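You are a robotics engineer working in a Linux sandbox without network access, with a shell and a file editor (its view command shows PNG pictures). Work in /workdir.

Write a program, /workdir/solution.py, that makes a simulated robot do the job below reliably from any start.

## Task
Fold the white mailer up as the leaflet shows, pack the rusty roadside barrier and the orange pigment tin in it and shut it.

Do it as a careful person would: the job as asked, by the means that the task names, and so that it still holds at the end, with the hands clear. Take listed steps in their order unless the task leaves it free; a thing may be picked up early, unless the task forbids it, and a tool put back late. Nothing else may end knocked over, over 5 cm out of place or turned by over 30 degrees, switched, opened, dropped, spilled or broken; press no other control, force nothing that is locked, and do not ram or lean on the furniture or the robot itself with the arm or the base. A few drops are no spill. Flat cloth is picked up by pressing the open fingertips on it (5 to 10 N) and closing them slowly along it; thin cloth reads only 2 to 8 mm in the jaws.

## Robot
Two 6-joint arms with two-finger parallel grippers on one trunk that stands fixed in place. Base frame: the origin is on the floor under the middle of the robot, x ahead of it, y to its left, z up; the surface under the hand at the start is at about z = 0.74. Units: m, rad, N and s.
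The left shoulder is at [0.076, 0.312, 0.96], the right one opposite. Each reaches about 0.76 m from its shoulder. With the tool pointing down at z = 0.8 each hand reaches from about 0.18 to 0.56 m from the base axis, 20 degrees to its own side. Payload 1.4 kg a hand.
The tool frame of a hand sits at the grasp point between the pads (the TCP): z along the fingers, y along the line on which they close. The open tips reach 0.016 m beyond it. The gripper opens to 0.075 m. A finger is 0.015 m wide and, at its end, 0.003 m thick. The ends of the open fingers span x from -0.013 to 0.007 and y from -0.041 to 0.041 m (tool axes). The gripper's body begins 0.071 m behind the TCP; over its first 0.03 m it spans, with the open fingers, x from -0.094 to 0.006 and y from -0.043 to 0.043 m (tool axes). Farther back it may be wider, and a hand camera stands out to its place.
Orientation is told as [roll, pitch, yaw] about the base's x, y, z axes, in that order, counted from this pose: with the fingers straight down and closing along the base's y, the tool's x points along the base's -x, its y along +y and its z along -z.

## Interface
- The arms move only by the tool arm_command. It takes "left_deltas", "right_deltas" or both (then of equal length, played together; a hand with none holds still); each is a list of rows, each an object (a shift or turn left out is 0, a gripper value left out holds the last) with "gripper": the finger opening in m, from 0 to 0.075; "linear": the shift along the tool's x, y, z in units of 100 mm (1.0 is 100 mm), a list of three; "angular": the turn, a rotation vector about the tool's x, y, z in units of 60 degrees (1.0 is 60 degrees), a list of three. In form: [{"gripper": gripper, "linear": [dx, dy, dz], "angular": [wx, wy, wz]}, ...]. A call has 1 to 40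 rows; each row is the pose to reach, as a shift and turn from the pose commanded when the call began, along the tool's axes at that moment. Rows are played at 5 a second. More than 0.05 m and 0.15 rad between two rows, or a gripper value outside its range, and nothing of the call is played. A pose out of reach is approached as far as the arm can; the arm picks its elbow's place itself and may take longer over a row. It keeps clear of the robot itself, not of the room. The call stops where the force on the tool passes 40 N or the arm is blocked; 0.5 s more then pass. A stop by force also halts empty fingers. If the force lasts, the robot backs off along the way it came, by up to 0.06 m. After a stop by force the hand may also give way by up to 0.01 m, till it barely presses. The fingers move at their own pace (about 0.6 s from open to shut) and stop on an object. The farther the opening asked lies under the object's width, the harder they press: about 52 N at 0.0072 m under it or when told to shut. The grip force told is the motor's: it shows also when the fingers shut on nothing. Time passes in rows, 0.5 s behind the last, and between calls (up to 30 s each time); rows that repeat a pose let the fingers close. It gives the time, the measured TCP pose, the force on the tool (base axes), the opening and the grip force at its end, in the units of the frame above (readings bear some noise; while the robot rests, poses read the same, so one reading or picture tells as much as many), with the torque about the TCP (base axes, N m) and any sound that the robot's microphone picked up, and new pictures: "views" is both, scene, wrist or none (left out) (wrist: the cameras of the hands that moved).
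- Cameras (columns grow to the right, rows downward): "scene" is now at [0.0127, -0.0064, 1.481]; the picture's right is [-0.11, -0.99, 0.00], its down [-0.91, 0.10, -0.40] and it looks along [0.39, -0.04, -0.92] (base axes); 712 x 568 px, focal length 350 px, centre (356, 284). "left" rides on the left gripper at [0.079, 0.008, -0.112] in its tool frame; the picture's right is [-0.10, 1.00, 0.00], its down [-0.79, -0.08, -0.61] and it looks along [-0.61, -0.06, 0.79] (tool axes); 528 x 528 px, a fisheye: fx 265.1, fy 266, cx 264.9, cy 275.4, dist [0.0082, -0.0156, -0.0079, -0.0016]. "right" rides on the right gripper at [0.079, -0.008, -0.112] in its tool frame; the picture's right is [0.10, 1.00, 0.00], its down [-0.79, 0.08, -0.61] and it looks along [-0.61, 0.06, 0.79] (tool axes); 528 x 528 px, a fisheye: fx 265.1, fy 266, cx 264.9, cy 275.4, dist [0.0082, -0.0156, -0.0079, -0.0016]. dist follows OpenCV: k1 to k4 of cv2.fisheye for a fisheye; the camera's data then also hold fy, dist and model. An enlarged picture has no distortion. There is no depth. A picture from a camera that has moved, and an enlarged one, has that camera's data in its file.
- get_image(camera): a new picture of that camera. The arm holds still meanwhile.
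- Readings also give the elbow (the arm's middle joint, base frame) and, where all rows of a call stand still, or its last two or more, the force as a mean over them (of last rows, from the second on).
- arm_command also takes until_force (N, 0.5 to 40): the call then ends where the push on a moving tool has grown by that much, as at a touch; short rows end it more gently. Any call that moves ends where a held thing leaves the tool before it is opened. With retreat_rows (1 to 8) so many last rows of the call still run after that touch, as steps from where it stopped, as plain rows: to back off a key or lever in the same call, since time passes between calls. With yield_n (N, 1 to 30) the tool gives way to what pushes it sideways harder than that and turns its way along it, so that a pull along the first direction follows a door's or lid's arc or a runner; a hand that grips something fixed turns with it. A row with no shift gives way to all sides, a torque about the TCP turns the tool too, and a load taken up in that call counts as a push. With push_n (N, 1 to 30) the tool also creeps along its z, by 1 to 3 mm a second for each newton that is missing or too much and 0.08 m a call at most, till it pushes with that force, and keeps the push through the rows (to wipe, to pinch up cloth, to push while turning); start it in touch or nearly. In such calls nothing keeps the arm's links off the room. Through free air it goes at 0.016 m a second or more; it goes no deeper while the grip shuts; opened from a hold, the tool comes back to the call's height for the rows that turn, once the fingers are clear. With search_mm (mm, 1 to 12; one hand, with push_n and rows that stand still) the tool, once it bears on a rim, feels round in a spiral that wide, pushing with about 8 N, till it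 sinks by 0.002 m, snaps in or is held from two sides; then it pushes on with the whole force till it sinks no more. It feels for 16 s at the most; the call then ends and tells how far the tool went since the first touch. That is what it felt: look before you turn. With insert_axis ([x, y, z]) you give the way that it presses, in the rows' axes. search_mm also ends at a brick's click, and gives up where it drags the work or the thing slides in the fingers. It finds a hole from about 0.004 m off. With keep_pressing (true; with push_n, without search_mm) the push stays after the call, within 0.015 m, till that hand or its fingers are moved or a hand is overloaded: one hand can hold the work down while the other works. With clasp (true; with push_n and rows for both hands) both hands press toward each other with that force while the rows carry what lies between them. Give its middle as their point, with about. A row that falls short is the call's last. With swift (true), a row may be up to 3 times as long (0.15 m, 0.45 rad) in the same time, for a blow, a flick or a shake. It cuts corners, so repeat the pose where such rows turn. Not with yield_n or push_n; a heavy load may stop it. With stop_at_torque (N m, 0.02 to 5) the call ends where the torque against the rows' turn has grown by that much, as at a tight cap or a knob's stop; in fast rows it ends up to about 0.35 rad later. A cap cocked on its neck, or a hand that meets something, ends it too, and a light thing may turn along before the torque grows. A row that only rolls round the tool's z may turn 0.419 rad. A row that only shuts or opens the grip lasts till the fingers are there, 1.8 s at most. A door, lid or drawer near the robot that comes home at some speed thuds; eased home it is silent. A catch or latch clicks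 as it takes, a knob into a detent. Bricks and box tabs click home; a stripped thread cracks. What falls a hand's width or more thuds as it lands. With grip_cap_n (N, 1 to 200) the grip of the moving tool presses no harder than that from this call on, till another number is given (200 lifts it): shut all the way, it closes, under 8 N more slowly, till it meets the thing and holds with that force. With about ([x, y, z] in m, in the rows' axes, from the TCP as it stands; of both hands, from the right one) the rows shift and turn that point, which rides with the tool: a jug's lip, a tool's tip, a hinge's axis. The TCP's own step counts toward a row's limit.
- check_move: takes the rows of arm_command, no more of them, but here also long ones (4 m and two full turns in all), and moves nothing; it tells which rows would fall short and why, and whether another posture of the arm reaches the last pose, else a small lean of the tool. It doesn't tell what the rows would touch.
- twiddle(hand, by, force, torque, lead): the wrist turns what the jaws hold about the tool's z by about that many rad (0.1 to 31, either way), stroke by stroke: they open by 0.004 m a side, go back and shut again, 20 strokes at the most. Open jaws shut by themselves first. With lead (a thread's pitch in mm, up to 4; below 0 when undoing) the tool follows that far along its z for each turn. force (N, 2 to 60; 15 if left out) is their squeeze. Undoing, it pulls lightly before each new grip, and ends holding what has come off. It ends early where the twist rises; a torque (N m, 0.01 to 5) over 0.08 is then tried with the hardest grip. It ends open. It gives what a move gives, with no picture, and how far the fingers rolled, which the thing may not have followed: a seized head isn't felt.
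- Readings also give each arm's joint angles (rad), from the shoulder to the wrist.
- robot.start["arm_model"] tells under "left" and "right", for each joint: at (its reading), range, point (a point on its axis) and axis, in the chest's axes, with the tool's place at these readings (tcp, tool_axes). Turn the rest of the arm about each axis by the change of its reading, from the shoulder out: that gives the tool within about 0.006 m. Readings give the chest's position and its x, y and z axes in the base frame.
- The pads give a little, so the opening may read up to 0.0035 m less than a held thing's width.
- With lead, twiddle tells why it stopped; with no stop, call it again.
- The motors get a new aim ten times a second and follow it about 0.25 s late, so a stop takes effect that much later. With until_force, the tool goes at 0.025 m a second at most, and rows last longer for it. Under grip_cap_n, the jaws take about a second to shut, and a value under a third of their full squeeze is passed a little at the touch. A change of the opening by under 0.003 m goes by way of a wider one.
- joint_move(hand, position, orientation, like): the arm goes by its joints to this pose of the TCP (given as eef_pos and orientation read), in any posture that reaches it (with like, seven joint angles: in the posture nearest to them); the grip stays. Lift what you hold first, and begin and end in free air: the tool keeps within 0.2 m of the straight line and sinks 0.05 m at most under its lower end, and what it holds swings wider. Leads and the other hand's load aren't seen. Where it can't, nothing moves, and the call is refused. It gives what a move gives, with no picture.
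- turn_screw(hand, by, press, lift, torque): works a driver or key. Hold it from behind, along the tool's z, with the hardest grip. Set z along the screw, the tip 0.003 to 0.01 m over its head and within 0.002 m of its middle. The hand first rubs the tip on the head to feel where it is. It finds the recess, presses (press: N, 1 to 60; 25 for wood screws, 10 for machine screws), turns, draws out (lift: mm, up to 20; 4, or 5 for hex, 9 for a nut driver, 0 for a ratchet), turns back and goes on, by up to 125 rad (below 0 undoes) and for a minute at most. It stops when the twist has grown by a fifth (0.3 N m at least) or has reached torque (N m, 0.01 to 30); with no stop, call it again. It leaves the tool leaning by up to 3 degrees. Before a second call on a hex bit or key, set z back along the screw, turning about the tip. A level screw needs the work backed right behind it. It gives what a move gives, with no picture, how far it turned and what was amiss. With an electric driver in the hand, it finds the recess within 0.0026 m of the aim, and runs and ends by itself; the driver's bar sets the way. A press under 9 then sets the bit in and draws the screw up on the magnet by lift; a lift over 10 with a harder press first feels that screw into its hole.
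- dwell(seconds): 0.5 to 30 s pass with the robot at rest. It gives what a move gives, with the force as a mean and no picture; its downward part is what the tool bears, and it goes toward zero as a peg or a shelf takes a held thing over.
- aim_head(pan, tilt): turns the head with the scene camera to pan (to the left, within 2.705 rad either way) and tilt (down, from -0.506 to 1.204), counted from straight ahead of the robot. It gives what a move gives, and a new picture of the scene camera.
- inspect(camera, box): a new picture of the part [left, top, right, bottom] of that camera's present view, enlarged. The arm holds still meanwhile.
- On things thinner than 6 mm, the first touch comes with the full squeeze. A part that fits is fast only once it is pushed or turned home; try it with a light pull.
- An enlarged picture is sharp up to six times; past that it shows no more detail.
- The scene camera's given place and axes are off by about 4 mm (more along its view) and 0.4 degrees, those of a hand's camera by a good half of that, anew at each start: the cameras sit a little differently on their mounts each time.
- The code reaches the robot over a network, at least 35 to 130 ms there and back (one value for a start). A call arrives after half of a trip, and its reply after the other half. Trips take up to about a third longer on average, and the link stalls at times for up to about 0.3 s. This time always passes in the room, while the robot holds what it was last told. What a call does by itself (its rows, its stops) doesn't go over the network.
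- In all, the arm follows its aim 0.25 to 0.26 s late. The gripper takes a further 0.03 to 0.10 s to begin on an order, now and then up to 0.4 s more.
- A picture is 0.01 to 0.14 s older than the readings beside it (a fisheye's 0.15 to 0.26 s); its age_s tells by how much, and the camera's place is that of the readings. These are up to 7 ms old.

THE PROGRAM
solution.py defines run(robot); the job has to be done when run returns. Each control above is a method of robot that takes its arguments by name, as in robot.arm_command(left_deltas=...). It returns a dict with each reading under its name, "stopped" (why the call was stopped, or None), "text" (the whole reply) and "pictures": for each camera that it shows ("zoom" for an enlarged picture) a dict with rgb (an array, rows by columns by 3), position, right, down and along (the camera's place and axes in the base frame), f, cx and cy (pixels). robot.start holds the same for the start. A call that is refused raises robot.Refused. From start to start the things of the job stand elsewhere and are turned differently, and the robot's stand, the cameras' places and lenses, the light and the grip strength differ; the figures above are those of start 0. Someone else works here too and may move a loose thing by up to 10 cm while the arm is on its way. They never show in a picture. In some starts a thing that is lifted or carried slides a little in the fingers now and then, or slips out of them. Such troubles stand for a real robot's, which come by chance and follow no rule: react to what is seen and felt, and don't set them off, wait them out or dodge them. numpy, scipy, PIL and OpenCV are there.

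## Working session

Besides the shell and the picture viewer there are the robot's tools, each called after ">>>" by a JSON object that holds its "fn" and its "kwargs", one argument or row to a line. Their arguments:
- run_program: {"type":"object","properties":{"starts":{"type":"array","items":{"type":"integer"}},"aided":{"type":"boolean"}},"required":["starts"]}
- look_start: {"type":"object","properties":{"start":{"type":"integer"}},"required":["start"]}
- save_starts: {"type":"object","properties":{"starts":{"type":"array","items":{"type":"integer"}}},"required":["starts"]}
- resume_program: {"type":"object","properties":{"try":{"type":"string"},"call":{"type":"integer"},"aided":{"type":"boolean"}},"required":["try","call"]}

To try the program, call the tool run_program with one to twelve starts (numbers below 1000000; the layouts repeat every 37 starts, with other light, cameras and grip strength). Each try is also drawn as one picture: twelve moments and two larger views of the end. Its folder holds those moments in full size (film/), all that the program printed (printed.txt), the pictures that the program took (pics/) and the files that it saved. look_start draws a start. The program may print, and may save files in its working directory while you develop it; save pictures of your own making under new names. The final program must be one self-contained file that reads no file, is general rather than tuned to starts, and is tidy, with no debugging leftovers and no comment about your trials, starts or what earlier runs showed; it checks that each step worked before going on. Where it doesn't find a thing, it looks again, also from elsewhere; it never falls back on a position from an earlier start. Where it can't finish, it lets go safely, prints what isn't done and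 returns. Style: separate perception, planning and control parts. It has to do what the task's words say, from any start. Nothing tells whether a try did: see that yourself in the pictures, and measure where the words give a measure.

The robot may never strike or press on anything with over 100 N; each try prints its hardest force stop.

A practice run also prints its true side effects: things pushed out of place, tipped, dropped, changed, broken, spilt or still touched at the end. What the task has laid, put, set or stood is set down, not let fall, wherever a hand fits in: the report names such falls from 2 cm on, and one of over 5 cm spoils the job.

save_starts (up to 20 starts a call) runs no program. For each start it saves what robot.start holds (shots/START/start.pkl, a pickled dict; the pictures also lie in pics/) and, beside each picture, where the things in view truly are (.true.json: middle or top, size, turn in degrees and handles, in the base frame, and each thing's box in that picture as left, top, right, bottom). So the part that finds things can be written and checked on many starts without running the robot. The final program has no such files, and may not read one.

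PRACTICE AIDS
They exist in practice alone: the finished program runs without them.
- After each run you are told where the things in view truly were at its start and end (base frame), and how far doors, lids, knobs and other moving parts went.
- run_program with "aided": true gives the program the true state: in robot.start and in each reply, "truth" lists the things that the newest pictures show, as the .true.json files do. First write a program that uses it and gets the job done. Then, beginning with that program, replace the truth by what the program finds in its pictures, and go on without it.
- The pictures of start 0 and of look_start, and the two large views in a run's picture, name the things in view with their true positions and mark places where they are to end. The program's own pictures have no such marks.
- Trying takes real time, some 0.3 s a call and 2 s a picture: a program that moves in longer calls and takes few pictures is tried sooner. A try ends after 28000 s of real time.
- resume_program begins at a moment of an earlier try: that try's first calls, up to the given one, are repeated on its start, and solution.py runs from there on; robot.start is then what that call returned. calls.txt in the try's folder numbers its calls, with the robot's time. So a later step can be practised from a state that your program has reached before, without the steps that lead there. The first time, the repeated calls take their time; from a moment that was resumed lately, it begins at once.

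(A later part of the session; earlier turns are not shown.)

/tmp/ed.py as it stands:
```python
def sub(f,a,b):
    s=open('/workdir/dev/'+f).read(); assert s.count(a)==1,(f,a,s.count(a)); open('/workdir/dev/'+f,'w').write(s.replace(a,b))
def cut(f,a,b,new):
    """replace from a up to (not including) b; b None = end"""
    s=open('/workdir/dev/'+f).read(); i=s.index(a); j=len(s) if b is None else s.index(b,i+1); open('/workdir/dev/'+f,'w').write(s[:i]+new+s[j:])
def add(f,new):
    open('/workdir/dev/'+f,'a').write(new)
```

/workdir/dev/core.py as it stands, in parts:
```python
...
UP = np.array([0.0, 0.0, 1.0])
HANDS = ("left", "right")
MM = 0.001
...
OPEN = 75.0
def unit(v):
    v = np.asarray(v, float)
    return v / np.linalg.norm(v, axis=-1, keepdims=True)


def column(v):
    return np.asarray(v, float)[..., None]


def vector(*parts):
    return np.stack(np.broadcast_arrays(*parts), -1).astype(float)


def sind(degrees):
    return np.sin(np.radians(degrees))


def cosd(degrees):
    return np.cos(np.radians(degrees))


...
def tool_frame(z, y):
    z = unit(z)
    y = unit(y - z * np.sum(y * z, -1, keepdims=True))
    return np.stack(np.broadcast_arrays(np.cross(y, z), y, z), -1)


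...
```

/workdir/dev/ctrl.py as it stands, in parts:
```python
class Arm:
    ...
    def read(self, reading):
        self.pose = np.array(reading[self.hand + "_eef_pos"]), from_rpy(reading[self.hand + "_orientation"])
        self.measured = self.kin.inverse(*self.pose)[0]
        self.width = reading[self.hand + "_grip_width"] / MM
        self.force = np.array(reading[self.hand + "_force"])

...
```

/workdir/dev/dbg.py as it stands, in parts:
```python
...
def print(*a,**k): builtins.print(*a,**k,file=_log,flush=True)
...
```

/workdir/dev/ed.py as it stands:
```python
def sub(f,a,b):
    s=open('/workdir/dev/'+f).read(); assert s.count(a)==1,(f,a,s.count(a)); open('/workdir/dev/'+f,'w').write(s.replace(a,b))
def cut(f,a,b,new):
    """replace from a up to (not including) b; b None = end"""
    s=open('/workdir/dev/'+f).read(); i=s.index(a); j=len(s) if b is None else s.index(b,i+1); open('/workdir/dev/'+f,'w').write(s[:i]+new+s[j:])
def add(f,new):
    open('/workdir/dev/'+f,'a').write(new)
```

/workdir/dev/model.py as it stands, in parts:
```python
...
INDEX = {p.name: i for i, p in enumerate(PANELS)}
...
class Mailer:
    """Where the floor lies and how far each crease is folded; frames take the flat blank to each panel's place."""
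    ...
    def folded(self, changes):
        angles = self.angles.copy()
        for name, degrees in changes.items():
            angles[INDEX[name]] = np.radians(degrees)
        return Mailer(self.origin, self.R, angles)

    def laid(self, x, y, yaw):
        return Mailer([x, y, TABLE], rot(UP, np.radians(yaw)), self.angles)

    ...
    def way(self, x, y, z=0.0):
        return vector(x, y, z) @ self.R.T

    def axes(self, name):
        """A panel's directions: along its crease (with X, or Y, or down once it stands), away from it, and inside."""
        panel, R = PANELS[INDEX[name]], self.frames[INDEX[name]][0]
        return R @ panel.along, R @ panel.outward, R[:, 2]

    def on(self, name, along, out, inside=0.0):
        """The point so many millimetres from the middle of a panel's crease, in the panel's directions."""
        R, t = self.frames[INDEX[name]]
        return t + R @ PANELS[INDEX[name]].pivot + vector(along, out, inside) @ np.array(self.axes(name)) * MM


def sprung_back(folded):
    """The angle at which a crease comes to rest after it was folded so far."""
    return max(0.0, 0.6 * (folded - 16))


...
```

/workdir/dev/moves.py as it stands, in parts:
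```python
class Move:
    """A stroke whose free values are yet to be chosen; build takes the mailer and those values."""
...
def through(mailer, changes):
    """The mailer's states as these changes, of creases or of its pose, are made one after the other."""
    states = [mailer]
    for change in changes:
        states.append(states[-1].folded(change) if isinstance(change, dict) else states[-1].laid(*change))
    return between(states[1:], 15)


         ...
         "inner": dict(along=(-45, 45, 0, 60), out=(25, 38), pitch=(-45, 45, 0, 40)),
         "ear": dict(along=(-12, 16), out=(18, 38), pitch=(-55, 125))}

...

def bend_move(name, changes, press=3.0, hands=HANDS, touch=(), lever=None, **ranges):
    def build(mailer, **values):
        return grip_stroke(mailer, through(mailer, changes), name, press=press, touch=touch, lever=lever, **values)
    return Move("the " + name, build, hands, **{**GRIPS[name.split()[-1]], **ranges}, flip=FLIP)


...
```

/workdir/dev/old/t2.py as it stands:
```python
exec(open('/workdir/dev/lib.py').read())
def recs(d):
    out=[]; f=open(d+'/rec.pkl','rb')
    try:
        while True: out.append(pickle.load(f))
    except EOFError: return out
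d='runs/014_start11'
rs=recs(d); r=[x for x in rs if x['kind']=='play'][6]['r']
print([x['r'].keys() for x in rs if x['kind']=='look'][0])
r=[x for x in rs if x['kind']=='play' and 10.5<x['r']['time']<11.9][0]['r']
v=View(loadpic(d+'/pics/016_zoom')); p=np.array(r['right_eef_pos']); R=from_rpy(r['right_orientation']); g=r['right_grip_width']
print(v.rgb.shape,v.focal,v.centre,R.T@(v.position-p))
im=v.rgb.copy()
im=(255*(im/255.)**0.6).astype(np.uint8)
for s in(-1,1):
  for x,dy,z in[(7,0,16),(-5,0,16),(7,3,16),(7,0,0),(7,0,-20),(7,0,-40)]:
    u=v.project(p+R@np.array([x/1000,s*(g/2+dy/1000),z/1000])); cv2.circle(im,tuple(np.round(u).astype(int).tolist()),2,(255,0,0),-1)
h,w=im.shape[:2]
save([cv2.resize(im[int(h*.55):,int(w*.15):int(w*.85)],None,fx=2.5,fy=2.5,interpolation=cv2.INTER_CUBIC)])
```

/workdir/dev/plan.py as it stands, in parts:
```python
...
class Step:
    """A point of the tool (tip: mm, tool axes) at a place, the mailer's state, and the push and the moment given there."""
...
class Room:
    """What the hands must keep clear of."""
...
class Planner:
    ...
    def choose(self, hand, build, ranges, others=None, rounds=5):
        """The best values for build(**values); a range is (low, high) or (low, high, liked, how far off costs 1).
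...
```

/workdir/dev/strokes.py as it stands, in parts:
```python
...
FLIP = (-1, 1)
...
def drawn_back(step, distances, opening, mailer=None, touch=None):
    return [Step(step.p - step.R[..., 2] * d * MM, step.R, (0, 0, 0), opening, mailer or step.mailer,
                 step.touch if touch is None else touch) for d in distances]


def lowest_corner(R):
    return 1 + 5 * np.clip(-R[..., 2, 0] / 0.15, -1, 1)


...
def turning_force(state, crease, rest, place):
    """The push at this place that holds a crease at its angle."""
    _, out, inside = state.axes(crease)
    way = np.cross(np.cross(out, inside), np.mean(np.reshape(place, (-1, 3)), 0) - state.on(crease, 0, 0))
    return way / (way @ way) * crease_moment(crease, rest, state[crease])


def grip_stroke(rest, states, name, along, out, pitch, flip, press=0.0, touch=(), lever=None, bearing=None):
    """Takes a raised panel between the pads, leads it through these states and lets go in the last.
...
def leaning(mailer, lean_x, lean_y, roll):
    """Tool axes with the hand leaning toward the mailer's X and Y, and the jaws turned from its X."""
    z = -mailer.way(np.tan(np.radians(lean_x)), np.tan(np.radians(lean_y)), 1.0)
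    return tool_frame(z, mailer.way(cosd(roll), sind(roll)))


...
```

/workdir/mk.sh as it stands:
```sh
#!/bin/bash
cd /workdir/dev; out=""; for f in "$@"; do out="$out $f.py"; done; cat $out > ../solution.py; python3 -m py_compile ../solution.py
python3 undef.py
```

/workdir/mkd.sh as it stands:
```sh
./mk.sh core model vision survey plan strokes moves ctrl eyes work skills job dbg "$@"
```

View /workdir/pics/m.png

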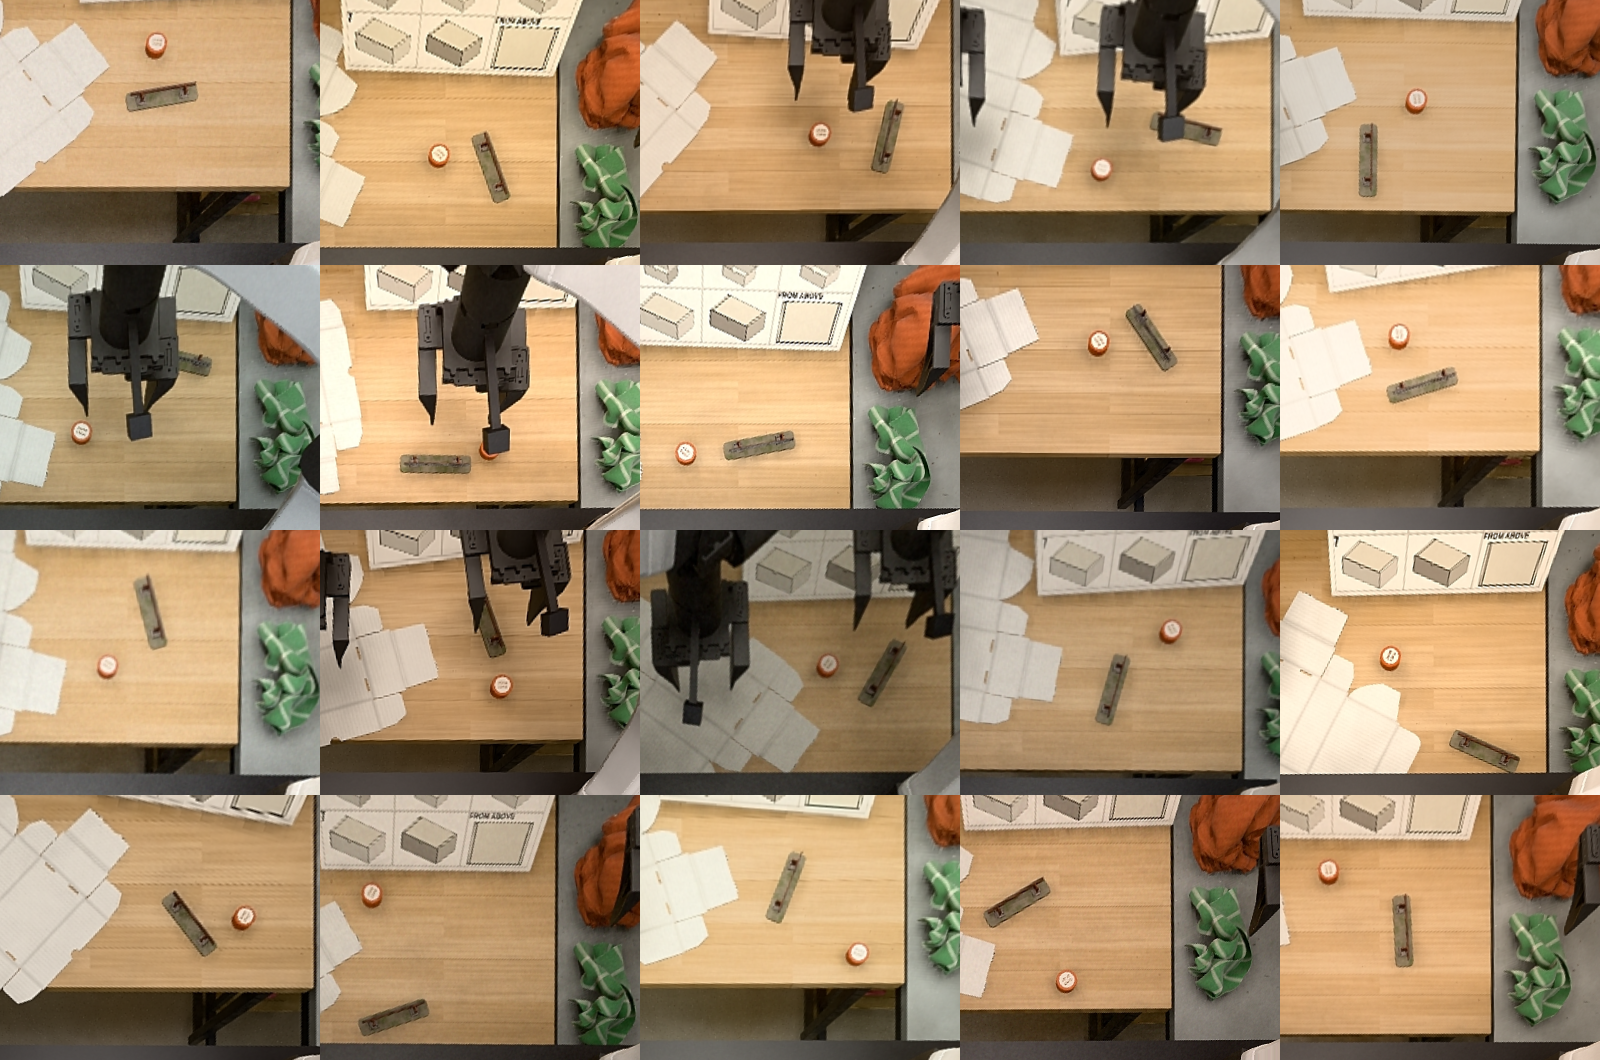

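```bash
cd /workdir && cat > /tmp/p.py <<'E'
from ed import *
add('strokes', '''

def ajar(mailer, elevation, **more):
    """The mailer with its lid so many degrees short of shut."""
    return mailer.folded({"back": 90, "lid": 90 - elevation, **more})


def tuck_stroke(mailer, along, pitch, flip, out=38.0, behind=35.0):
    """With the jaws astride the flap's crease, one tip bends the flap under while the other brings the lid down."""
    start, rest = 180 - mailer["back"] - mailer["lid"], mailer["flap"]
    high = max(start - 4, 38)

    def step(elevation, flap, lift=0.0, gap=0.0, press=0.0, loaded=1.0, wider=0.0):
        state = ajar(mailer, elevation, flap=flap)
        tip = state.on("flap", 0, out, -1.5 - lift)
        span = state.on("lid", 0, 120 - behind, -1.5 - lift - gap) - tip
        sideways = state.way(1, 0)
        R = tool_frame(column(cosd(pitch)) * np.cross(unit(span), sideways) + column(sind(pitch)) * sideways,
                       column(np.sign(flip)) * span)
        opening = min(np.linalg.norm(span) / MM, OPEN - wider)
        push = loaded * turning_force(state, "flap", rest, tip) + press * state.axes("lid")[2]
        return Step(tip + column(along) * sideways * MM, R, vector(1, -np.sign(flip) * opening / 2, 16), opening + wider,
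                    state, ("flap", "lid"), push, 0.03)
    first, last = step(start, rest, 6, 14, loaded=0), step(21, 116, press=1.5)
    ease = step(21, 96, loaded=0, wider=10)
    return {"reach": drawn_back(first, (50, 20, 0), first.opening, mailer),
            "tuck": [step(start, rest, 0, 16, loaded=0), step(start - 2, (rest + 95) / 2, gap=9), step(high, 95, gap=2),
                     step(high, 116, press=1), step(30, 116, press=1.5), last],
            "leave": drawn_back(ease, (0, 25, 60), ease.opening)}


def shut_stroke(mailer, x, out, lean_x, lean_y, roll, press=12.0):
    """Presses the lid down with shut fingertips."""
    R, start = leaning(mailer, lean_x, lean_y, roll), 180 - mailer["back"] - mailer["lid"]

    def step(elevation, height, push=0.0, speed=0.03):
        state = ajar(mailer, elevation, flap=90 + elevation / 2)
        return Step(state.on("lid", x, out, -1.5 - height), R, vector(lowest_corner(R), 0, 16), 0, state,
                    ("lid", "flap"), -push * UP, speed)
    return {"hover": drawn_back(step(start, 10), (50, 20, 0), 0),
            "press": [step(start, 0), step(start / 2, 0, 3), step(0, 0, 4), step(0, 0, press)],
            "leave": [step(0, 2), step(0, 25, speed=0.08), step(0, 70, speed=0.1)]}
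''')
sub('moves','''         "ear": dict(along=(-12, 16), out=(18, 38), pitch=(-55, 125))}''','''         "ear": dict(along=(-12, 16), out=(18, 38), pitch=(-55, 125)),
         "flap": dict(along=(-55, 55, 0, 80), out=(28, 42), pitch=(-50, 50, 0, 40)),
         "wing": dict(along=(-28, -14), out=(24, 40), pitch=(50, 100))}''')
sub('moves','''def bend_move(name, changes, press=3.0, hands=HANDS, touch=(), lever=None, **ranges):
    def build(mailer, **values):
        return grip_stroke(mailer, through(mailer, changes), name, press=press, touch=touch, lever=lever, **values)''','''def bend_move(name, changes, press=3.0, hands=HANDS, touch=(), lever=None, bearing=None, **ranges):
    def build(mailer, **values):
        return grip_stroke(mailer, through(mailer, changes), name, press=press, touch=touch, lever=lever,
                           bearing=bearing, **values)''')
add('moves','''

def flap_move(angle):
    return bend_move("flap", [{}, {"flap": angle}, {"flap": sprung_back(angle) + 3}], bearing=(0, 50))


def wing_move(side, lid):
    changes = [{}, {"left wing": 96, "right wing": 96}, {"back": 90, "lid": lid}]
    return bend_move(side + " wing", changes, 2.0, [side], bearing=(87 if side == "right" else -87, 50))


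def tuck_move():
    return Move("the flap", tuck_stroke, along=(-45, 45, 0, 40), pitch=(-40, 40, 0, 25), flip=FLIP)


def shut_move():
    return Move("the lid", shut_stroke, x=(-40, 40, 0, 30), out=(85, 105), lean_x=(-30, 30, 0, 20),
                lean_y=(-30, 15, 0, 20), roll=(-180, 180))
''')
E
PYTHONPATH=dev python3 /tmp/p.py; ./mkd.sh e21; cat > /tmp/t.py <<'E'
import os; os.environ['PARTS']='core model vision survey plan strokes moves why'
exec(open('/workdir/dev/lib.py').read())
room=Room(); room.near=0.3; pl=Planner(room)
box=Mailer([0,0,0],np.eye(3)).folded({**{n:90 for n in INDEX if n.split()[-1] in('ear','wall','top','inner')},'front':85,'back':88})
def show(tag,mv,m,v=False):
    for h in mv.hands:
        c,val=pl.choose(h,lambda **k:mv.build(m,**k),mv.ranges)
        print(f'  {tag} {h[0]} {c:.1f}',' '.join(f'{k}={x:.0f}' for k,x in val.items()),end=' |')
        if v and c>8: print('\n'+why(pl,h,mv.build(m,**val)))
for pose in [(.38,.05,-90),(.42,.05,-90),(.46,.05,-90),(.42,0,-90),(.42,.1,-90)]:
    m=box.laid(*pose); print(pose); v=pose==(.42,.05,-90)
    show('flap',flap_move(92),m,v); print()
    m=m.folded({'flap':45})
    for lid in (45,52):
        for s in HANDS: show(f'wing{lid}',wing_move(s,lid),m,v)
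        print()
    m=m.folded({'left wing':90,'right wing':90,'lid':46})
    show('tuck',tuck_move(),m,v); show('shut',shut_move(),m.folded({'lid':69,'flap':100}),v); print()
E
python3 /tmp/t.py
```

```text
(0.38, 0.05, -90)Traceback (most recent call last):
  File "/tmp/p.py", line 45, in <module>
    sub('moves','''         "ear": dict(along=(-12, 16), out=(18, 38), pitch=(-55, 125))}''','''         "ear": dict(along=(-12, 16), out=(18, 38), pitch=(-55, 125)),
    ~~~^^^^^^^^^^^^^^^^^^^^^^^^^^^^^^^^^^^^^^^^^^^^^^^^^^^^^^^^^^^^^^^^^^^^^^^^^^^^^^^^^^^^^^^^^^^^^^^^^^^^^^^^^^^^^^^^^^^^^^^^^^^^^^^^^^^^^^^^^^^^^^^^^^^^^^^^^^^^^^^
             "flap": dict(along=(-55, 55, 0, 80), out=(28, 42), pitch=(-50, 50, 0, 40)),
             ^^^^^^^^^^^^^^^^^^^^^^^^^^^^^^^^^^^^^^^^^^^^^^^^^^^^^^^^^^^^^^^^^^^^^^^^^^^
             "wing": dict(along=(-28, -14), out=(24, 40), pitch=(50, 100))}''')
             ^^^^^^^^^^^^^^^^^^^^^^^^^^^^^^^^^^^^^^^^^^^^^^^^^^^^^^^^^^^^^^^^^^
  File "/tmp/ed.py", line 2, in sub
    s=open('/workdir/dev/'+f).read(); assert s.count(a)==1,(f,a,s.count(a)); open('/workdir/dev/'+f,'w').write(s.replace(a,b))
      ~~~~^^^^^^^^^^^^^^^^^^^
FileNotFoundError: [Errno 2] No such file or directory: '/workdir/dev/moves'
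Traceback (most recent call last):
  File "/tmp/t.py", line 12, in <module>
    show('flap',flap_move(92),m,v); print()
                ^^^^^^^^^
NameError: name 'flap_move' is not defined. Did you mean: 'clamp_move'?
```

```bash
cd /workdir && cat /tmp/ed.py; ls dev/strokes*; cat dev/strokes >> dev/strokes.py; rm dev/strokes; python3 - <<'E'
s=open('/tmp/p.py').read()
s="from ed import *\n"+s[s.index("sub('moves'"):].replace("('moves'","('moves.py'")
open('/tmp/p.py','w').write(s)
E
PYTHONPATH=dev python3 /tmp/p.py; ./mkd.sh e21; python3 /tmp/t.py
```

```text
def sub(f,a,b):
    s=open('/workdir/dev/'+f).read(); assert s.count(a)==1,(f,a,s.count(a)); open('/workdir/dev/'+f,'w').write(s.replace(a,b))
def cut(f,a,b,new):
    """replace from a up to (not including) b; b None = end"""
    s=open('/workdir/dev/'+f).read(); i=s.index(a); j=len(s) if b is None else s.index(b,i+1); open('/workdir/dev/'+f,'w').write(s[:i]+new+s[j:])
def add(f,new):
    open('/workdir/dev/'+f,'a').write(new)
dev/strokes
dev/strokes.py
(0.38, 0.05, -90)
  flap l 121.3 along=55 out=28 pitch=30 flip=-1 |  flap r 4.0 along=-48 out=31 pitch=-45 flip=1 |
  wing45 l 149.5 along=-16 out=30 pitch=59 flip=-1 |  wing45 r 148.0 along=-17 out=29 pitch=57 flip=0 |
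  wing52 l 158.3 along=-14 out=24 pitch=73 flip=-0 |  wing52 r 154.6 along=-14 out=33 pitch=62 flip=1 |
  tuck l 0.8 along=2 pitch=22 flip=0 |  tuck r 1.1 along=-1 pitch=-26 flip=-0 |  shut l 0.0 x=0 out=91 lean_x=1 lean_y=1 roll=112 |  shut r 0.0 x=-2 out=95 lean_x=1 lean_y=-1 roll=-31 |
(0.42, 0.05, -90)
  flap l 13.3 along=4 out=29 pitch=50 flip=1 |
reach: ., ., .,  body/flap:0.5
lead:  body/flap:0.5,  body/flap:0.5,  body/flap:0.5,  body/flap:0.5,  body/flap:0.5,  body/flap:0.5,  body/flap:0.5, J4=-87 body/flap:0.5,  body/flap:0.5,  body/flap:0.5,  body/flap:0.5
leave:  body/flap:0.5, ., .
  flap r 5.7 along=-10 out=34 pitch=-50 flip=0 |
  wing45 l 142.1 along=-16 out=36 pitch=65 flip=-1 |
reach: J4=79, ., ., .
lead: ., ., ., ., ., ., .,  finger/flap:0.4,  finger/flap:-0.1,  finger/flap:-0.6,  finger/flap:-0.9,  finger/flap:-0.9,  finger/flap:-0.8,  finger/flap:-0.8,  finger/flap:-0.8,  finger/flap:-0.8,  finger/flap:-0.8,  finger/flap:-0.8
leave:  finger/flap:-1.0,  finger/flap:-1.0,  finger/flap:-0.5
  wing45 r 141.0 along=-23 out=38 pitch=60 flip=1 |
reach: ., ., ., .
lead: ., ., ., ., ., ., ., ., .,  finger/flap:0.1,  finger/flap:-0.5,  finger/flap:-0.9,  finger/flap:-1.0,  finger/flap:-0.8,  finger/flap:-0.8,  finger/flap:-0.8,  finger/flap:-0.8,  finger/flap:-0.8
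leave:  finger/flap:-1.0,  finger/flap:-0.9,  cam/trunk:0.7

  wing52 l 142.7 along=-16 out=37 pitch=65 flip=-0 |
reach: J4=80, ., ., .
lead: ., ., ., ., ., ., .,  finger/flap:0.4,  finger/flap:-0.1,  finger/flap:-0.6,  finger/flap:-0.9,  finger/flap:-0.9,  finger/flap:-0.8,  finger/flap:-0.7,  finger/flap:-0.7,  finger/flap:-0.7,  finger/flap:-0.7, J4=-81 finger/flap:-0.7
leave: J4=-81 finger/flap:-0.9, J4=-80 finger/flap:-0.9,  finger/flap:-0.5
  wing52 r 142.2 along=-19 out=38 pitch=64 flip=1 |
reach: far0.13, ., ., .
lead: ., ., ., ., ., ., ., .,  finger/flap:0.2,  finger/flap:-0.3,  finger/flap:-0.7,  finger/flap:-1.0,  finger/flap:-0.8,  finger/flap:-0.8,  finger/flap:-0.8,  finger/flap:-0.8,  finger/flap:-0.8,  finger/flap:-0.8
leave:  finger/flap:-1.0,  finger/flap:-0.7,  link/trunk:-0.2

  tuck l 1.4 along=2 pitch=29 flip=0 |  tuck r 2.0 along=-1 pitch=-35 flip=-1 |  shut l 0.0 x=-0 out=94 lean_x=-1 lean_y=-2 roll=96 |  shut r 0.1 x=-6 out=103 lean_x=5 lean_y=-2 roll=124 |
(0.46, 0.05, -90)
  flap l 3.5 along=-4 out=32 pitch=50 flip=1 |  flap r 4.1 along=55 out=29 pitch=-45 flip=-1 |
  wing45 l 158.1 along=-16 out=26 pitch=56 flip=-1 |  wing45 r 139.2 along=-17 out=40 pitch=51 flip=1 |
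  wing52 l 258.1 along=-17 out=34 pitch=61 flip=-0 |  wing52 r 164.9 along=-15 out=25 pitch=56 flip=1 |
  tuck l 2.4 along=3 pitch=38 flip=1 |  tuck r 5.0 along=-1 pitch=-40 flip=-0 |  shut l 0.0 x=-2 out=95 lean_x=-0 lean_y=-2 roll=-113 |  shut r 0.3 x=3 out=85 lean_x=10 lean_y=-4 roll=115 |
(0.42, 0, -90)
  flap l 7.3 along=47 out=29 pitch=49 flip=-1 |  flap r 6.8 along=-46 out=28 pitch=-47 flip=0 |
  wing45 l 140.6 along=-22 out=40 pitch=62 flip=-0 |  wing45 r 140.7 along=-24 out=40 pitch=60 flip=1 |
  wing52 l 141.1 along=-18 out=38 pitch=64 flip=-1 |  wing52 r 141.2 along=-18 out=38 pitch=65 flip=0 |
  tuck l 1.4 along=2 pitch=29 flip=1 |  tuck r 1.4 along=-2 pitch=-29 flip=-1 |  shut l 0.0 x=2 out=93 lean_x=0 lean_y=-1 roll=-114 |  shut r 0.0 x=1 out=98 lean_x=-0 lean_y=-1 roll=115 |
(0.42, 0.1, -90)
  flap l 113.7 along=-30 out=28 pitch=50 flip=0 |  flap r 5.6 along=39 out=33 pitch=-50 flip=1 |
  wing45 l 147.9 along=-16 out=38 pitch=67 flip=-1 |  wing45 r 141.0 along=-28 out=40 pitch=56 flip=0 |
  wing52 l 158.5 along=-19 out=32 pitch=75 flip=-1 |  wing52 r 144.9 along=-22 out=39 pitch=61 flip=0 |
  tuck l 1.1 along=5 pitch=24 flip=-1 |  tuck r 2.7 along=-2 pitch=-40 flip=-1 |  shut l 0.0 x=-2 out=105 lean_x=-0 lean_y=-1 roll=102 |  shut r 0.4 x=-3 out=105 lean_x=9 lean_y=-8 roll=-35 |
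```

```bash
cd /workdir && cat > /tmp/p.py <<'E'
from ed import *
sub('moves.py','''"wing": dict(along=(-28, -14), out=(24, 40), pitch=(50, 100))''','''"wing": dict(along=(-26, -14), out=(26, 43), pitch=(50, 100))''')
E
PYTHONPATH=dev python3 /tmp/p.py; python3 - <<'E'
s=open('/tmp/t.py').read()
s=s[:s.index('for pose')]+'''
for pose in [(.40,.03,-90),(.43,.03,-90)]:
  for fl in (20,26,32):
    m=box.laid(*pose).folded({'flap':fl}); print(pose,fl); v=pose[0]==.43 and fl==26
    for lid in (45,52):
        for s in HANDS: show(f'wing{lid}',wing_move(s,lid),m,v)
        print()
'''
open('/tmp/t2.py','w').write(s)
E
python3 /tmp/t2.py
```

```text
(0.4, 0.03, -90) 20
  wing45 l 122.1 along=-17 out=42 pitch=56 flip=-1 |  wing45 r 121.5 along=-20 out=41 pitch=55 flip=0 |
  wing52 l 147.5 along=-25 out=33 pitch=63 flip=-1 |  wing52 r 143.6 along=-26 out=33 pitch=61 flip=0 |
(0.4, 0.03, -90) 26
  wing45 l 138.7 along=-26 out=38 pitch=62 flip=-0 |  wing45 r 135.3 along=-24 out=43 pitch=53 flip=1 |
  wing52 l 143.7 along=-19 out=40 pitch=66 flip=-1 |  wing52 r 140.6 along=-24 out=39 pitch=63 flip=1 |
(0.4, 0.03, -90) 32
  wing45 l 135.9 along=-26 out=41 pitch=59 flip=-1 |  wing45 r 135.8 along=-25 out=35 pitch=53 flip=1 |
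  wing52 l 152.5 along=-25 out=34 pitch=66 flip=-0 |  wing52 r 150.7 along=-26 out=40 pitch=71 flip=0 |
(0.43, 0.03, -90) 20
  wing45 l 115.5 along=-23 out=43 pitch=55 flip=-0 |  wing45 r 111.5 along=-22 out=43 pitch=55 flip=1 |
  wing52 l 148.2 along=-23 out=32 pitch=63 flip=-0 |  wing52 r 145.7 along=-26 out=34 pitch=62 flip=0 |
(0.43, 0.03, -90) 26
  wing45 l 137.9 along=-20 out=42 pitch=54 flip=-1 |
reach: ., ., ., .
lead: ., ., ., ., ., ., ., ., ., .,  finger/flap:0.4,  finger/flap:0.0,  finger/flap:-0.3,  finger/flap:-0.5,  finger/flap:-0.5,  finger/flap:-0.5,  finger/flap:-0.5, J4=-85 finger/flap:-0.5
leave: J4=-85 finger/flap:-0.8, J4=-85 link/trunk:-0.4, J4=-82 link/trunk:-0.2
  wing45 r 124.0 along=-22 out=43 pitch=53 flip=1 |
reach: ., ., ., .
lead: ., ., ., ., ., ., ., ., ., ., .,  finger/flap:0.3,  finger/flap:0.0,  finger/flap:-0.3,  finger/flap:-0.3,  finger/flap:-0.3,  finger/flap:-0.3,  finger/flap:-0.3
leave:  finger/flap:-0.5,  link/trunk:-0.5,  link/trunk:-0.5

  wing52 l 144.2 along=-25 out=39 pitch=63 flip=-0 |
reach: J4=83, ., ., .
lead: ., ., ., ., .,  finger/flap:0.6,  finger/flap:0.3,  finger/flap:-0.2,  finger/flap:-0.5,  finger/flap:-0.7,  finger/flap:-0.9,  finger/flap:-0.9,  finger/flap:-0.7,  finger/flap:-0.7,  finger/flap:-0.7,  finger/flap:-0.7,  finger/flap:-0.7, J4=-82 finger/flap:-0.7
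leave: J4=-82 finger/flap:-1.0, J4=-81 link/trunk:-0.2,  link/trunk:-0.1
  wing52 r 143.3 along=-23 out=37 pitch=62 flip=0 |
reach: far0.11, ., ., .
lead: ., ., ., ., .,  finger/flap:0.4,  finger/flap:0.1,  finger/flap:-0.2,  finger/flap:-0.5,  finger/flap:-0.8,  finger/flap:-0.9,  finger/flap:-0.9,  finger/flap:-0.7,  finger/flap:-0.7,  finger/flap:-0.7,  finger/flap:-0.7,  finger/flap:-0.7,  finger/flap:-0.7
leave:  finger/flap:-1.0,  link/trunk:-0.0,  link/trunk:-0.2

(0.43, 0.03, -90) 32
  wing45 l 135.1 along=-26 out=40 pitch=58 flip=-1 |  wing45 r 138.2 along=-20 out=33 pitch=56 flip=0 |
  wing52 l 145.9 along=-17 out=42 pitch=64 flip=-1 |  wing52 r 138.8 along=-24 out=43 pitch=61 flip=0 |
```

```bash
cd /workdir && cat > /tmp/p.py <<'E'
from ed import *
cut('strokes.py','def tuck_stroke','def shut_stroke','''def astride(state, name, rest, along, out, behind, pitch, flip, lift=0.0, gap=0.0, press=0.0, wider=0.0):
    """One fingertip on the outside of a wing or the flap, bending it from its rest, and the other on the lid.

    The tips keep off by the lift, the one on the lid by the gap too; that one presses with so many newtons.
    """
    crease, lid = state.axes(name)[0], state.axes("lid")[2]
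    tip = state.on(name, 0, out, -1.5 - lift)
    span = state.folded({name: 0}).on(name, 0, -behind, -1.5 - lift - gap) - tip
    inward = unit(np.cross(span, crease))
    inward = inward * np.sign(inward @ lid)
    R = tool_frame(column(cosd(pitch)) * inward + column(sind(pitch)) * crease, column(np.sign(flip)) * span)
    opening = min(np.linalg.norm(span) / MM, OPEN - wider)
    corner = 1 + 6 * np.clip(R[..., 0] @ inward / 0.15, -1, 1)
    return Step(tip + column(along) * crease * MM, R, vector(corner, -np.sign(flip) * opening / 2, 16), opening + wider,
                state, (name + " face", "lid face"), turning_force(state, name, rest, tip) + press * lid, 0.03)


def wing_stroke(mailer, name, along, pitch, last_pitch, flip, out=28.0, behind=24.0):
    """One hand's share in bending both wings under and bringing the lid down till they are inside."""
    rest, start = mailer[name], 180 - mailer["back"] - mailer["lid"]

    def step(elevation, share, **more):
        wings = {wing: mailer[wing] + share * (99 - mailer[wing]) for wing in ("left wing", "right wing")}
        lean = pitch + (last_pitch - pitch) * (start - elevation) / (start - 38)
        return astride(ajar(mailer, elevation, **wings), name, rest, along, out, behind, lean, flip, **more)
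    first, ease = step(start, 0, lift=7, gap=2), step(38, 0.8, lift=4, wider=4)
    ease.push = np.zeros(3)
    return {"reach": drawn_back(first, (70, 45, 20, 0), first.opening, mailer),
            "close": [step(start, 0, gap=6), step(start, 0.5, gap=4), step(start - 2, 1)]
            + [step(e, 1, press=0.7) for e in np.linspace(start - 2, 38, 5)[1:]],
            "leave": drawn_back(ease, (0, 25, 55), ease.opening)}


def tuck_stroke(mailer, along, pitch, flip, out=38.0, behind=35.0):
    """Bends the flap under while the lid comes down, till the flap is inside the front wall."""
    start, rest = 180 - mailer["back"] - mailer["lid"], mailer["flap"]
    high = max(start - 4, 38)

    def step(elevation, flap, **more):
        return astride(ajar(mailer, elevation, flap=flap), "flap", rest, along, out, behind, pitch, flip, **more)
    first, ease = step(start, rest, lift=6, gap=14), step(21, 96, wider=10)
    ease.push = np.zeros(3)
    return {"reach": drawn_back(first, (50, 20, 0), first.opening, mailer),
            "close": [step(start, rest, gap=16), step(start - 2, (rest + 95) / 2, gap=9), step(high, 95, gap=2),
                      *(step(elevation, 116, press=1.5) for elevation in (high, 30, 21))],
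            "leave": drawn_back(ease, (0, 25, 60), ease.opening)}


''')
cut('moves.py','def wing_move','def tuck_move','''def wing_move(side, angle):
    wing = side + " wing"
    return bend_move(wing, [{}, {wing: angle}, {wing: sprung_back(angle) + 3}], 2.0, bearing=(0, 40))


def wings_in_move(side):
    return Move(f"the {side} wing", lambda mailer, **values: wing_stroke(mailer, side + " wing", **values), [side],
                along=(-30, -15), pitch=(50, 88), last_pitch=(30, 88), flip=FLIP)


''')
sub('moves.py','''"wing": dict(along=(-26, -14), out=(26, 43), pitch=(50, 100))''','''"wing": dict(along=(-24, -10), out=(26, 42), pitch=(20, 100))''')
E
PYTHONPATH=dev python3 /tmp/p.py; python3 - <<'E'
s=open('/tmp/t.py').read()
s=s[:s.index('for pose')]+'''
for pose in [(.38,.03,-90),(.41,.03,-90),(.44,.03,-90),(.41,.1,-80)]:
    m=box.laid(*pose); print(pose); v=pose==(.41,.03,-90)
    for s in HANDS: show(s,wing_move(s,96),m,v); m=m.folded({s+' wing':48}); print()
    show('flap',flap_move(85),m,v); print(); m=m.folded({'flap':41})
    for s in HANDS: show('in',wings_in_move(s),m,v)
    m=m.folded({'left wing':90,'right wing':90,'lid':48}); print()
    show('tuck',tuck_move(),m,v); print()
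'''
open('/tmp/t2.py','w').write(s)
E
python3 /tmp/t2.py
```

```text
(0.38, 0.03, -90)
  left l 0.0 along=-23 out=29 pitch=27 flip=-0 |  left r 401.0 along=-10 out=26 pitch=100 flip=1 |
  right l 279.2 along=-19 out=29 pitch=89 flip=-1 |  right r 0.0 along=-22 out=37 pitch=33 flip=0 |
  flap l 1.8 along=47 out=34 pitch=41 flip=-0 |  flap r 1.2 along=-6 out=29 pitch=-43 flip=1 |
  in l 151.8 along=-15 pitch=88 last_pitch=34 flip=-1 |  in r 167.1 along=-15 pitch=88 last_pitch=30 flip=1 |
  tuck l 0.8 along=1 pitch=22 flip=1 |  tuck r 0.9 along=5 pitch=-24 flip=-1 |
(0.41, 0.03, -90)
  left l 0.0 along=-20 out=35 pitch=36 flip=-1 |  left r 406.2 along=-10 out=42 pitch=90 flip=-1 |
reach: far-0.63, far-0.59, far-0.55 body/flap:0.6, far-0.52 body/flap:0.4
lead: far-0.52 body/flap:0.4, far-0.52 body/flap:-0.1, far-0.53 body/flap:-0.5, far-0.53 body/flap:-0.7, far-0.53 body/flap:-0.7, far-0.54 body/flap:-0.6, far-0.54 body/flap:-0.3, far-0.54 body/flap:-0.2, far-0.54 body/flap:-0.2, far-0.54 body/flap:-0.5, far-0.54 body/flap:-0.7, far-0.53 body/flap:-0.7
leave: far-0.53 body/flap:-0.7, far-0.58 body/flap:-0.5, far-0.64 body/flap:-0.1

  right l 325.9 along=-21 out=31 pitch=90 flip=-0 |
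reach: far-0.73, far-0.69, far-0.64, far-0.61
lead: far-0.61, far-0.54, far-0.44 cam/flap:0.2, far-0.35 cam/flap:0.1, far-0.25 cam/flap:0.5, J4=98 cam/flap:0.7, J4=98, J6=141, J4=99, J4=98, far-0.19 cam/flap:0.6, far-0.27 cam/flap:0.5
leave: far-0.27 cam/flap:0.5, far-0.33, far-0.39
  right r 0.0 along=-12 out=32 pitch=46 flip=0 |
  flap l 2.1 along=-6 out=33 pitch=31 flip=0 |  flap r 1.6 along=3 out=28 pitch=-50 flip=0 |
  in l 175.0 along=-16 pitch=88 last_pitch=54 flip=-1 |
reach: J4=106 finger/flap:0.1, J4=104 finger/flap:0.2, J4=102, J4=90
close: J4=86, J4=82, ., ., ., ., .
leave: ., ., .
  in r 293.0 along=-26 pitch=88 last_pitch=59 flip=1 |
reach: J4=106 finger/flap:-0.6, J4=104 finger/flap:-0.6, J4=101 finger/flap:-0.4, J4=99 finger/lid:-0.1
close: J4=100 finger/right wing:0.4, J4=97, far0.09, ., ., ., .
leave: ., ., .

  tuck l 1.2 along=-2 pitch=27 flip=1 |  tuck r 1.4 along=7 pitch=-30 flip=-0 |
(0.44, 0.03, -90)
  left l 0.0 along=-12 out=29 pitch=38 flip=-1 |  left r 341.5 along=-13 out=35 pitch=89 flip=-0 |
  right l 392.7 along=-24 out=41 pitch=90 flip=0 |  right r 0.0 along=-13 out=34 pitch=29 flip=1 |
  flap l 1.4 along=-27 out=35 pitch=44 flip=0 |  flap r 2.2 along=55 out=29 pitch=-39 flip=-0 |
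  in l 305.2 along=-20 pitch=88 last_pitch=48 flip=-1 |  in r 345.9 along=-30 pitch=87 last_pitch=88 flip=-0 |
  tuck l 1.7 along=1 pitch=33 flip=1 |  tuck r 2.2 along=6 pitch=-37 flip=-1 |
(0.41, 0.1, -80)
  left l 0.0 along=-17 out=32 pitch=31 flip=-1 |  left r 413.0 along=-11 out=36 pitch=89 flip=-1 |
  right l 281.8 along=-11 out=40 pitch=86 flip=-1 |  right r 0.0 along=-12 out=31 pitch=21 flip=1 |
  flap l 1.6 along=39 out=30 pitch=35 flip=-1 |  flap r 6.1 along=40 out=35 pitch=-50 flip=-1 |
  in l 125.6 along=-15 pitch=88 last_pitch=47 flip=-0 |  in r 361.0 along=-15 pitch=88 last_pitch=30 flip=-1 |
  tuck l 0.7 along=-0 pitch=20 flip=0 |  tuck r 5.8 along=41 pitch=-40 flip=-1 |
```

```bash
cd /workdir && cat > /tmp/p.py <<'E'
from ed import *
sub('strokes.py','pitch, flip, lift=0.0, gap=0.0, press=0.0, wider=0.0):','pitch, flip, slant=0.0, lift=0.0, gap=0.0, press=0.0, wider=0.0):')
sub('strokes.py','.on(name, 0, -behind, -1.5 - lift - gap) - tip','.on(name, -slant, -behind, -1.5 - lift - gap) - tip')
sub('strokes.py','''    R = tool_frame(column(cosd(pitch)) * inward + column(sind(pitch)) * crease, column(np.sign(flip)) * span)''','''    across = unit(crease - span * (crease @ span) / (span @ span))
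    R = tool_frame(column(cosd(pitch)) * inward + column(sind(pitch)) * across, column(np.sign(flip)) * span)''')
sub('strokes.py','flip, out=28.0, behind=24.0):','flip, out=28.0, behind=16.0, slant=16.0):')
sub('strokes.py','''        return astride(ajar(mailer, elevation, **wings), name, rest, along, out, behind, lean, flip, **more)''','''        return astride(ajar(mailer, elevation, **wings), name, rest, along, out, behind, lean, flip, slant, **more)''')
E
PYTHONPATH=dev python3 /tmp/p.py; python3 - <<'E'
s=open('/tmp/t.py').read()
s=s[:s.index('for pose')]+'''
def mv(side,**k): return Move('', lambda mailer, **values: wing_stroke(mailer, side + " wing", **values,**k), [side], along=(-25, 0), pitch=(20, 100), last_pitch=(20, 100), flip=FLIP)
for pose in [(.37,.0,-90),(.40,.0,-90)]:
  for lid in (0,12):
   for b,sl in ((14,14),(14,24),(20,34)):
    m=box.laid(*pose).folded({'left wing':48,'right wing':48,'flap':41,'lid':lid}); print(pose,lid,b,sl,end=' '); v=pose[0]==.37 and sl==24
    show('in',mv('right',behind=b,slant=sl),m,v); print()
'''
open('/tmp/t2.py','w').write(s)
E
python3 /tmp/t2.py
```

```text
(0.37, 0.0, -90) 0 14 14   in r 15.5 along=-1 pitch=71 last_pitch=20 flip=1 |
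(0.37, 0.0, -90) 0 14 24   in r 8.5 along=-17 pitch=70 last_pitch=21 flip=0 |
reach: ., ., ., .
close: ., .,  finger/lid:0.1,  finger/lid:0.1,  finger/lid:0.5, ., .
leave: ., ., .

(0.37, 0.0, -90) 0 20 34   in r 10.9 along=-25 pitch=68 last_pitch=39 flip=1 |
(0.37, 0.0, -90) 12 14 14   in r 2.5 along=0 pitch=60 last_pitch=23 flip=0 |
(0.37, 0.0, -90) 12 14 24   in r 5.7 along=0 pitch=54 last_pitch=20 flip=1 |
(0.37, 0.0, -90) 12 20 34   in r 6.1 along=-16 pitch=56 last_pitch=44 flip=1 |
(0.4, 0.0, -90) 0 14 14   in r 112.8 along=-10 pitch=85 last_pitch=21 flip=0 |
(0.4, 0.0, -90) 0 14 24   in r 8.6 along=-14 pitch=74 last_pitch=35 flip=1 |
(0.4, 0.0, -90) 0 20 34   in r 10.2 along=-1 pitch=71 last_pitch=20 flip=0 |
(0.4, 0.0, -90) 12 14 14   in r 3.6 along=-0 pitch=64 last_pitch=20 flip=0 |
(0.4, 0.0, -90) 12 14 24   in r 7.9 along=-11 pitch=58 last_pitch=20 flip=1 |
(0.4, 0.0, -90) 12 20 34   in r 6.9 along=-24 pitch=60 last_pitch=20 flip=0 |
```

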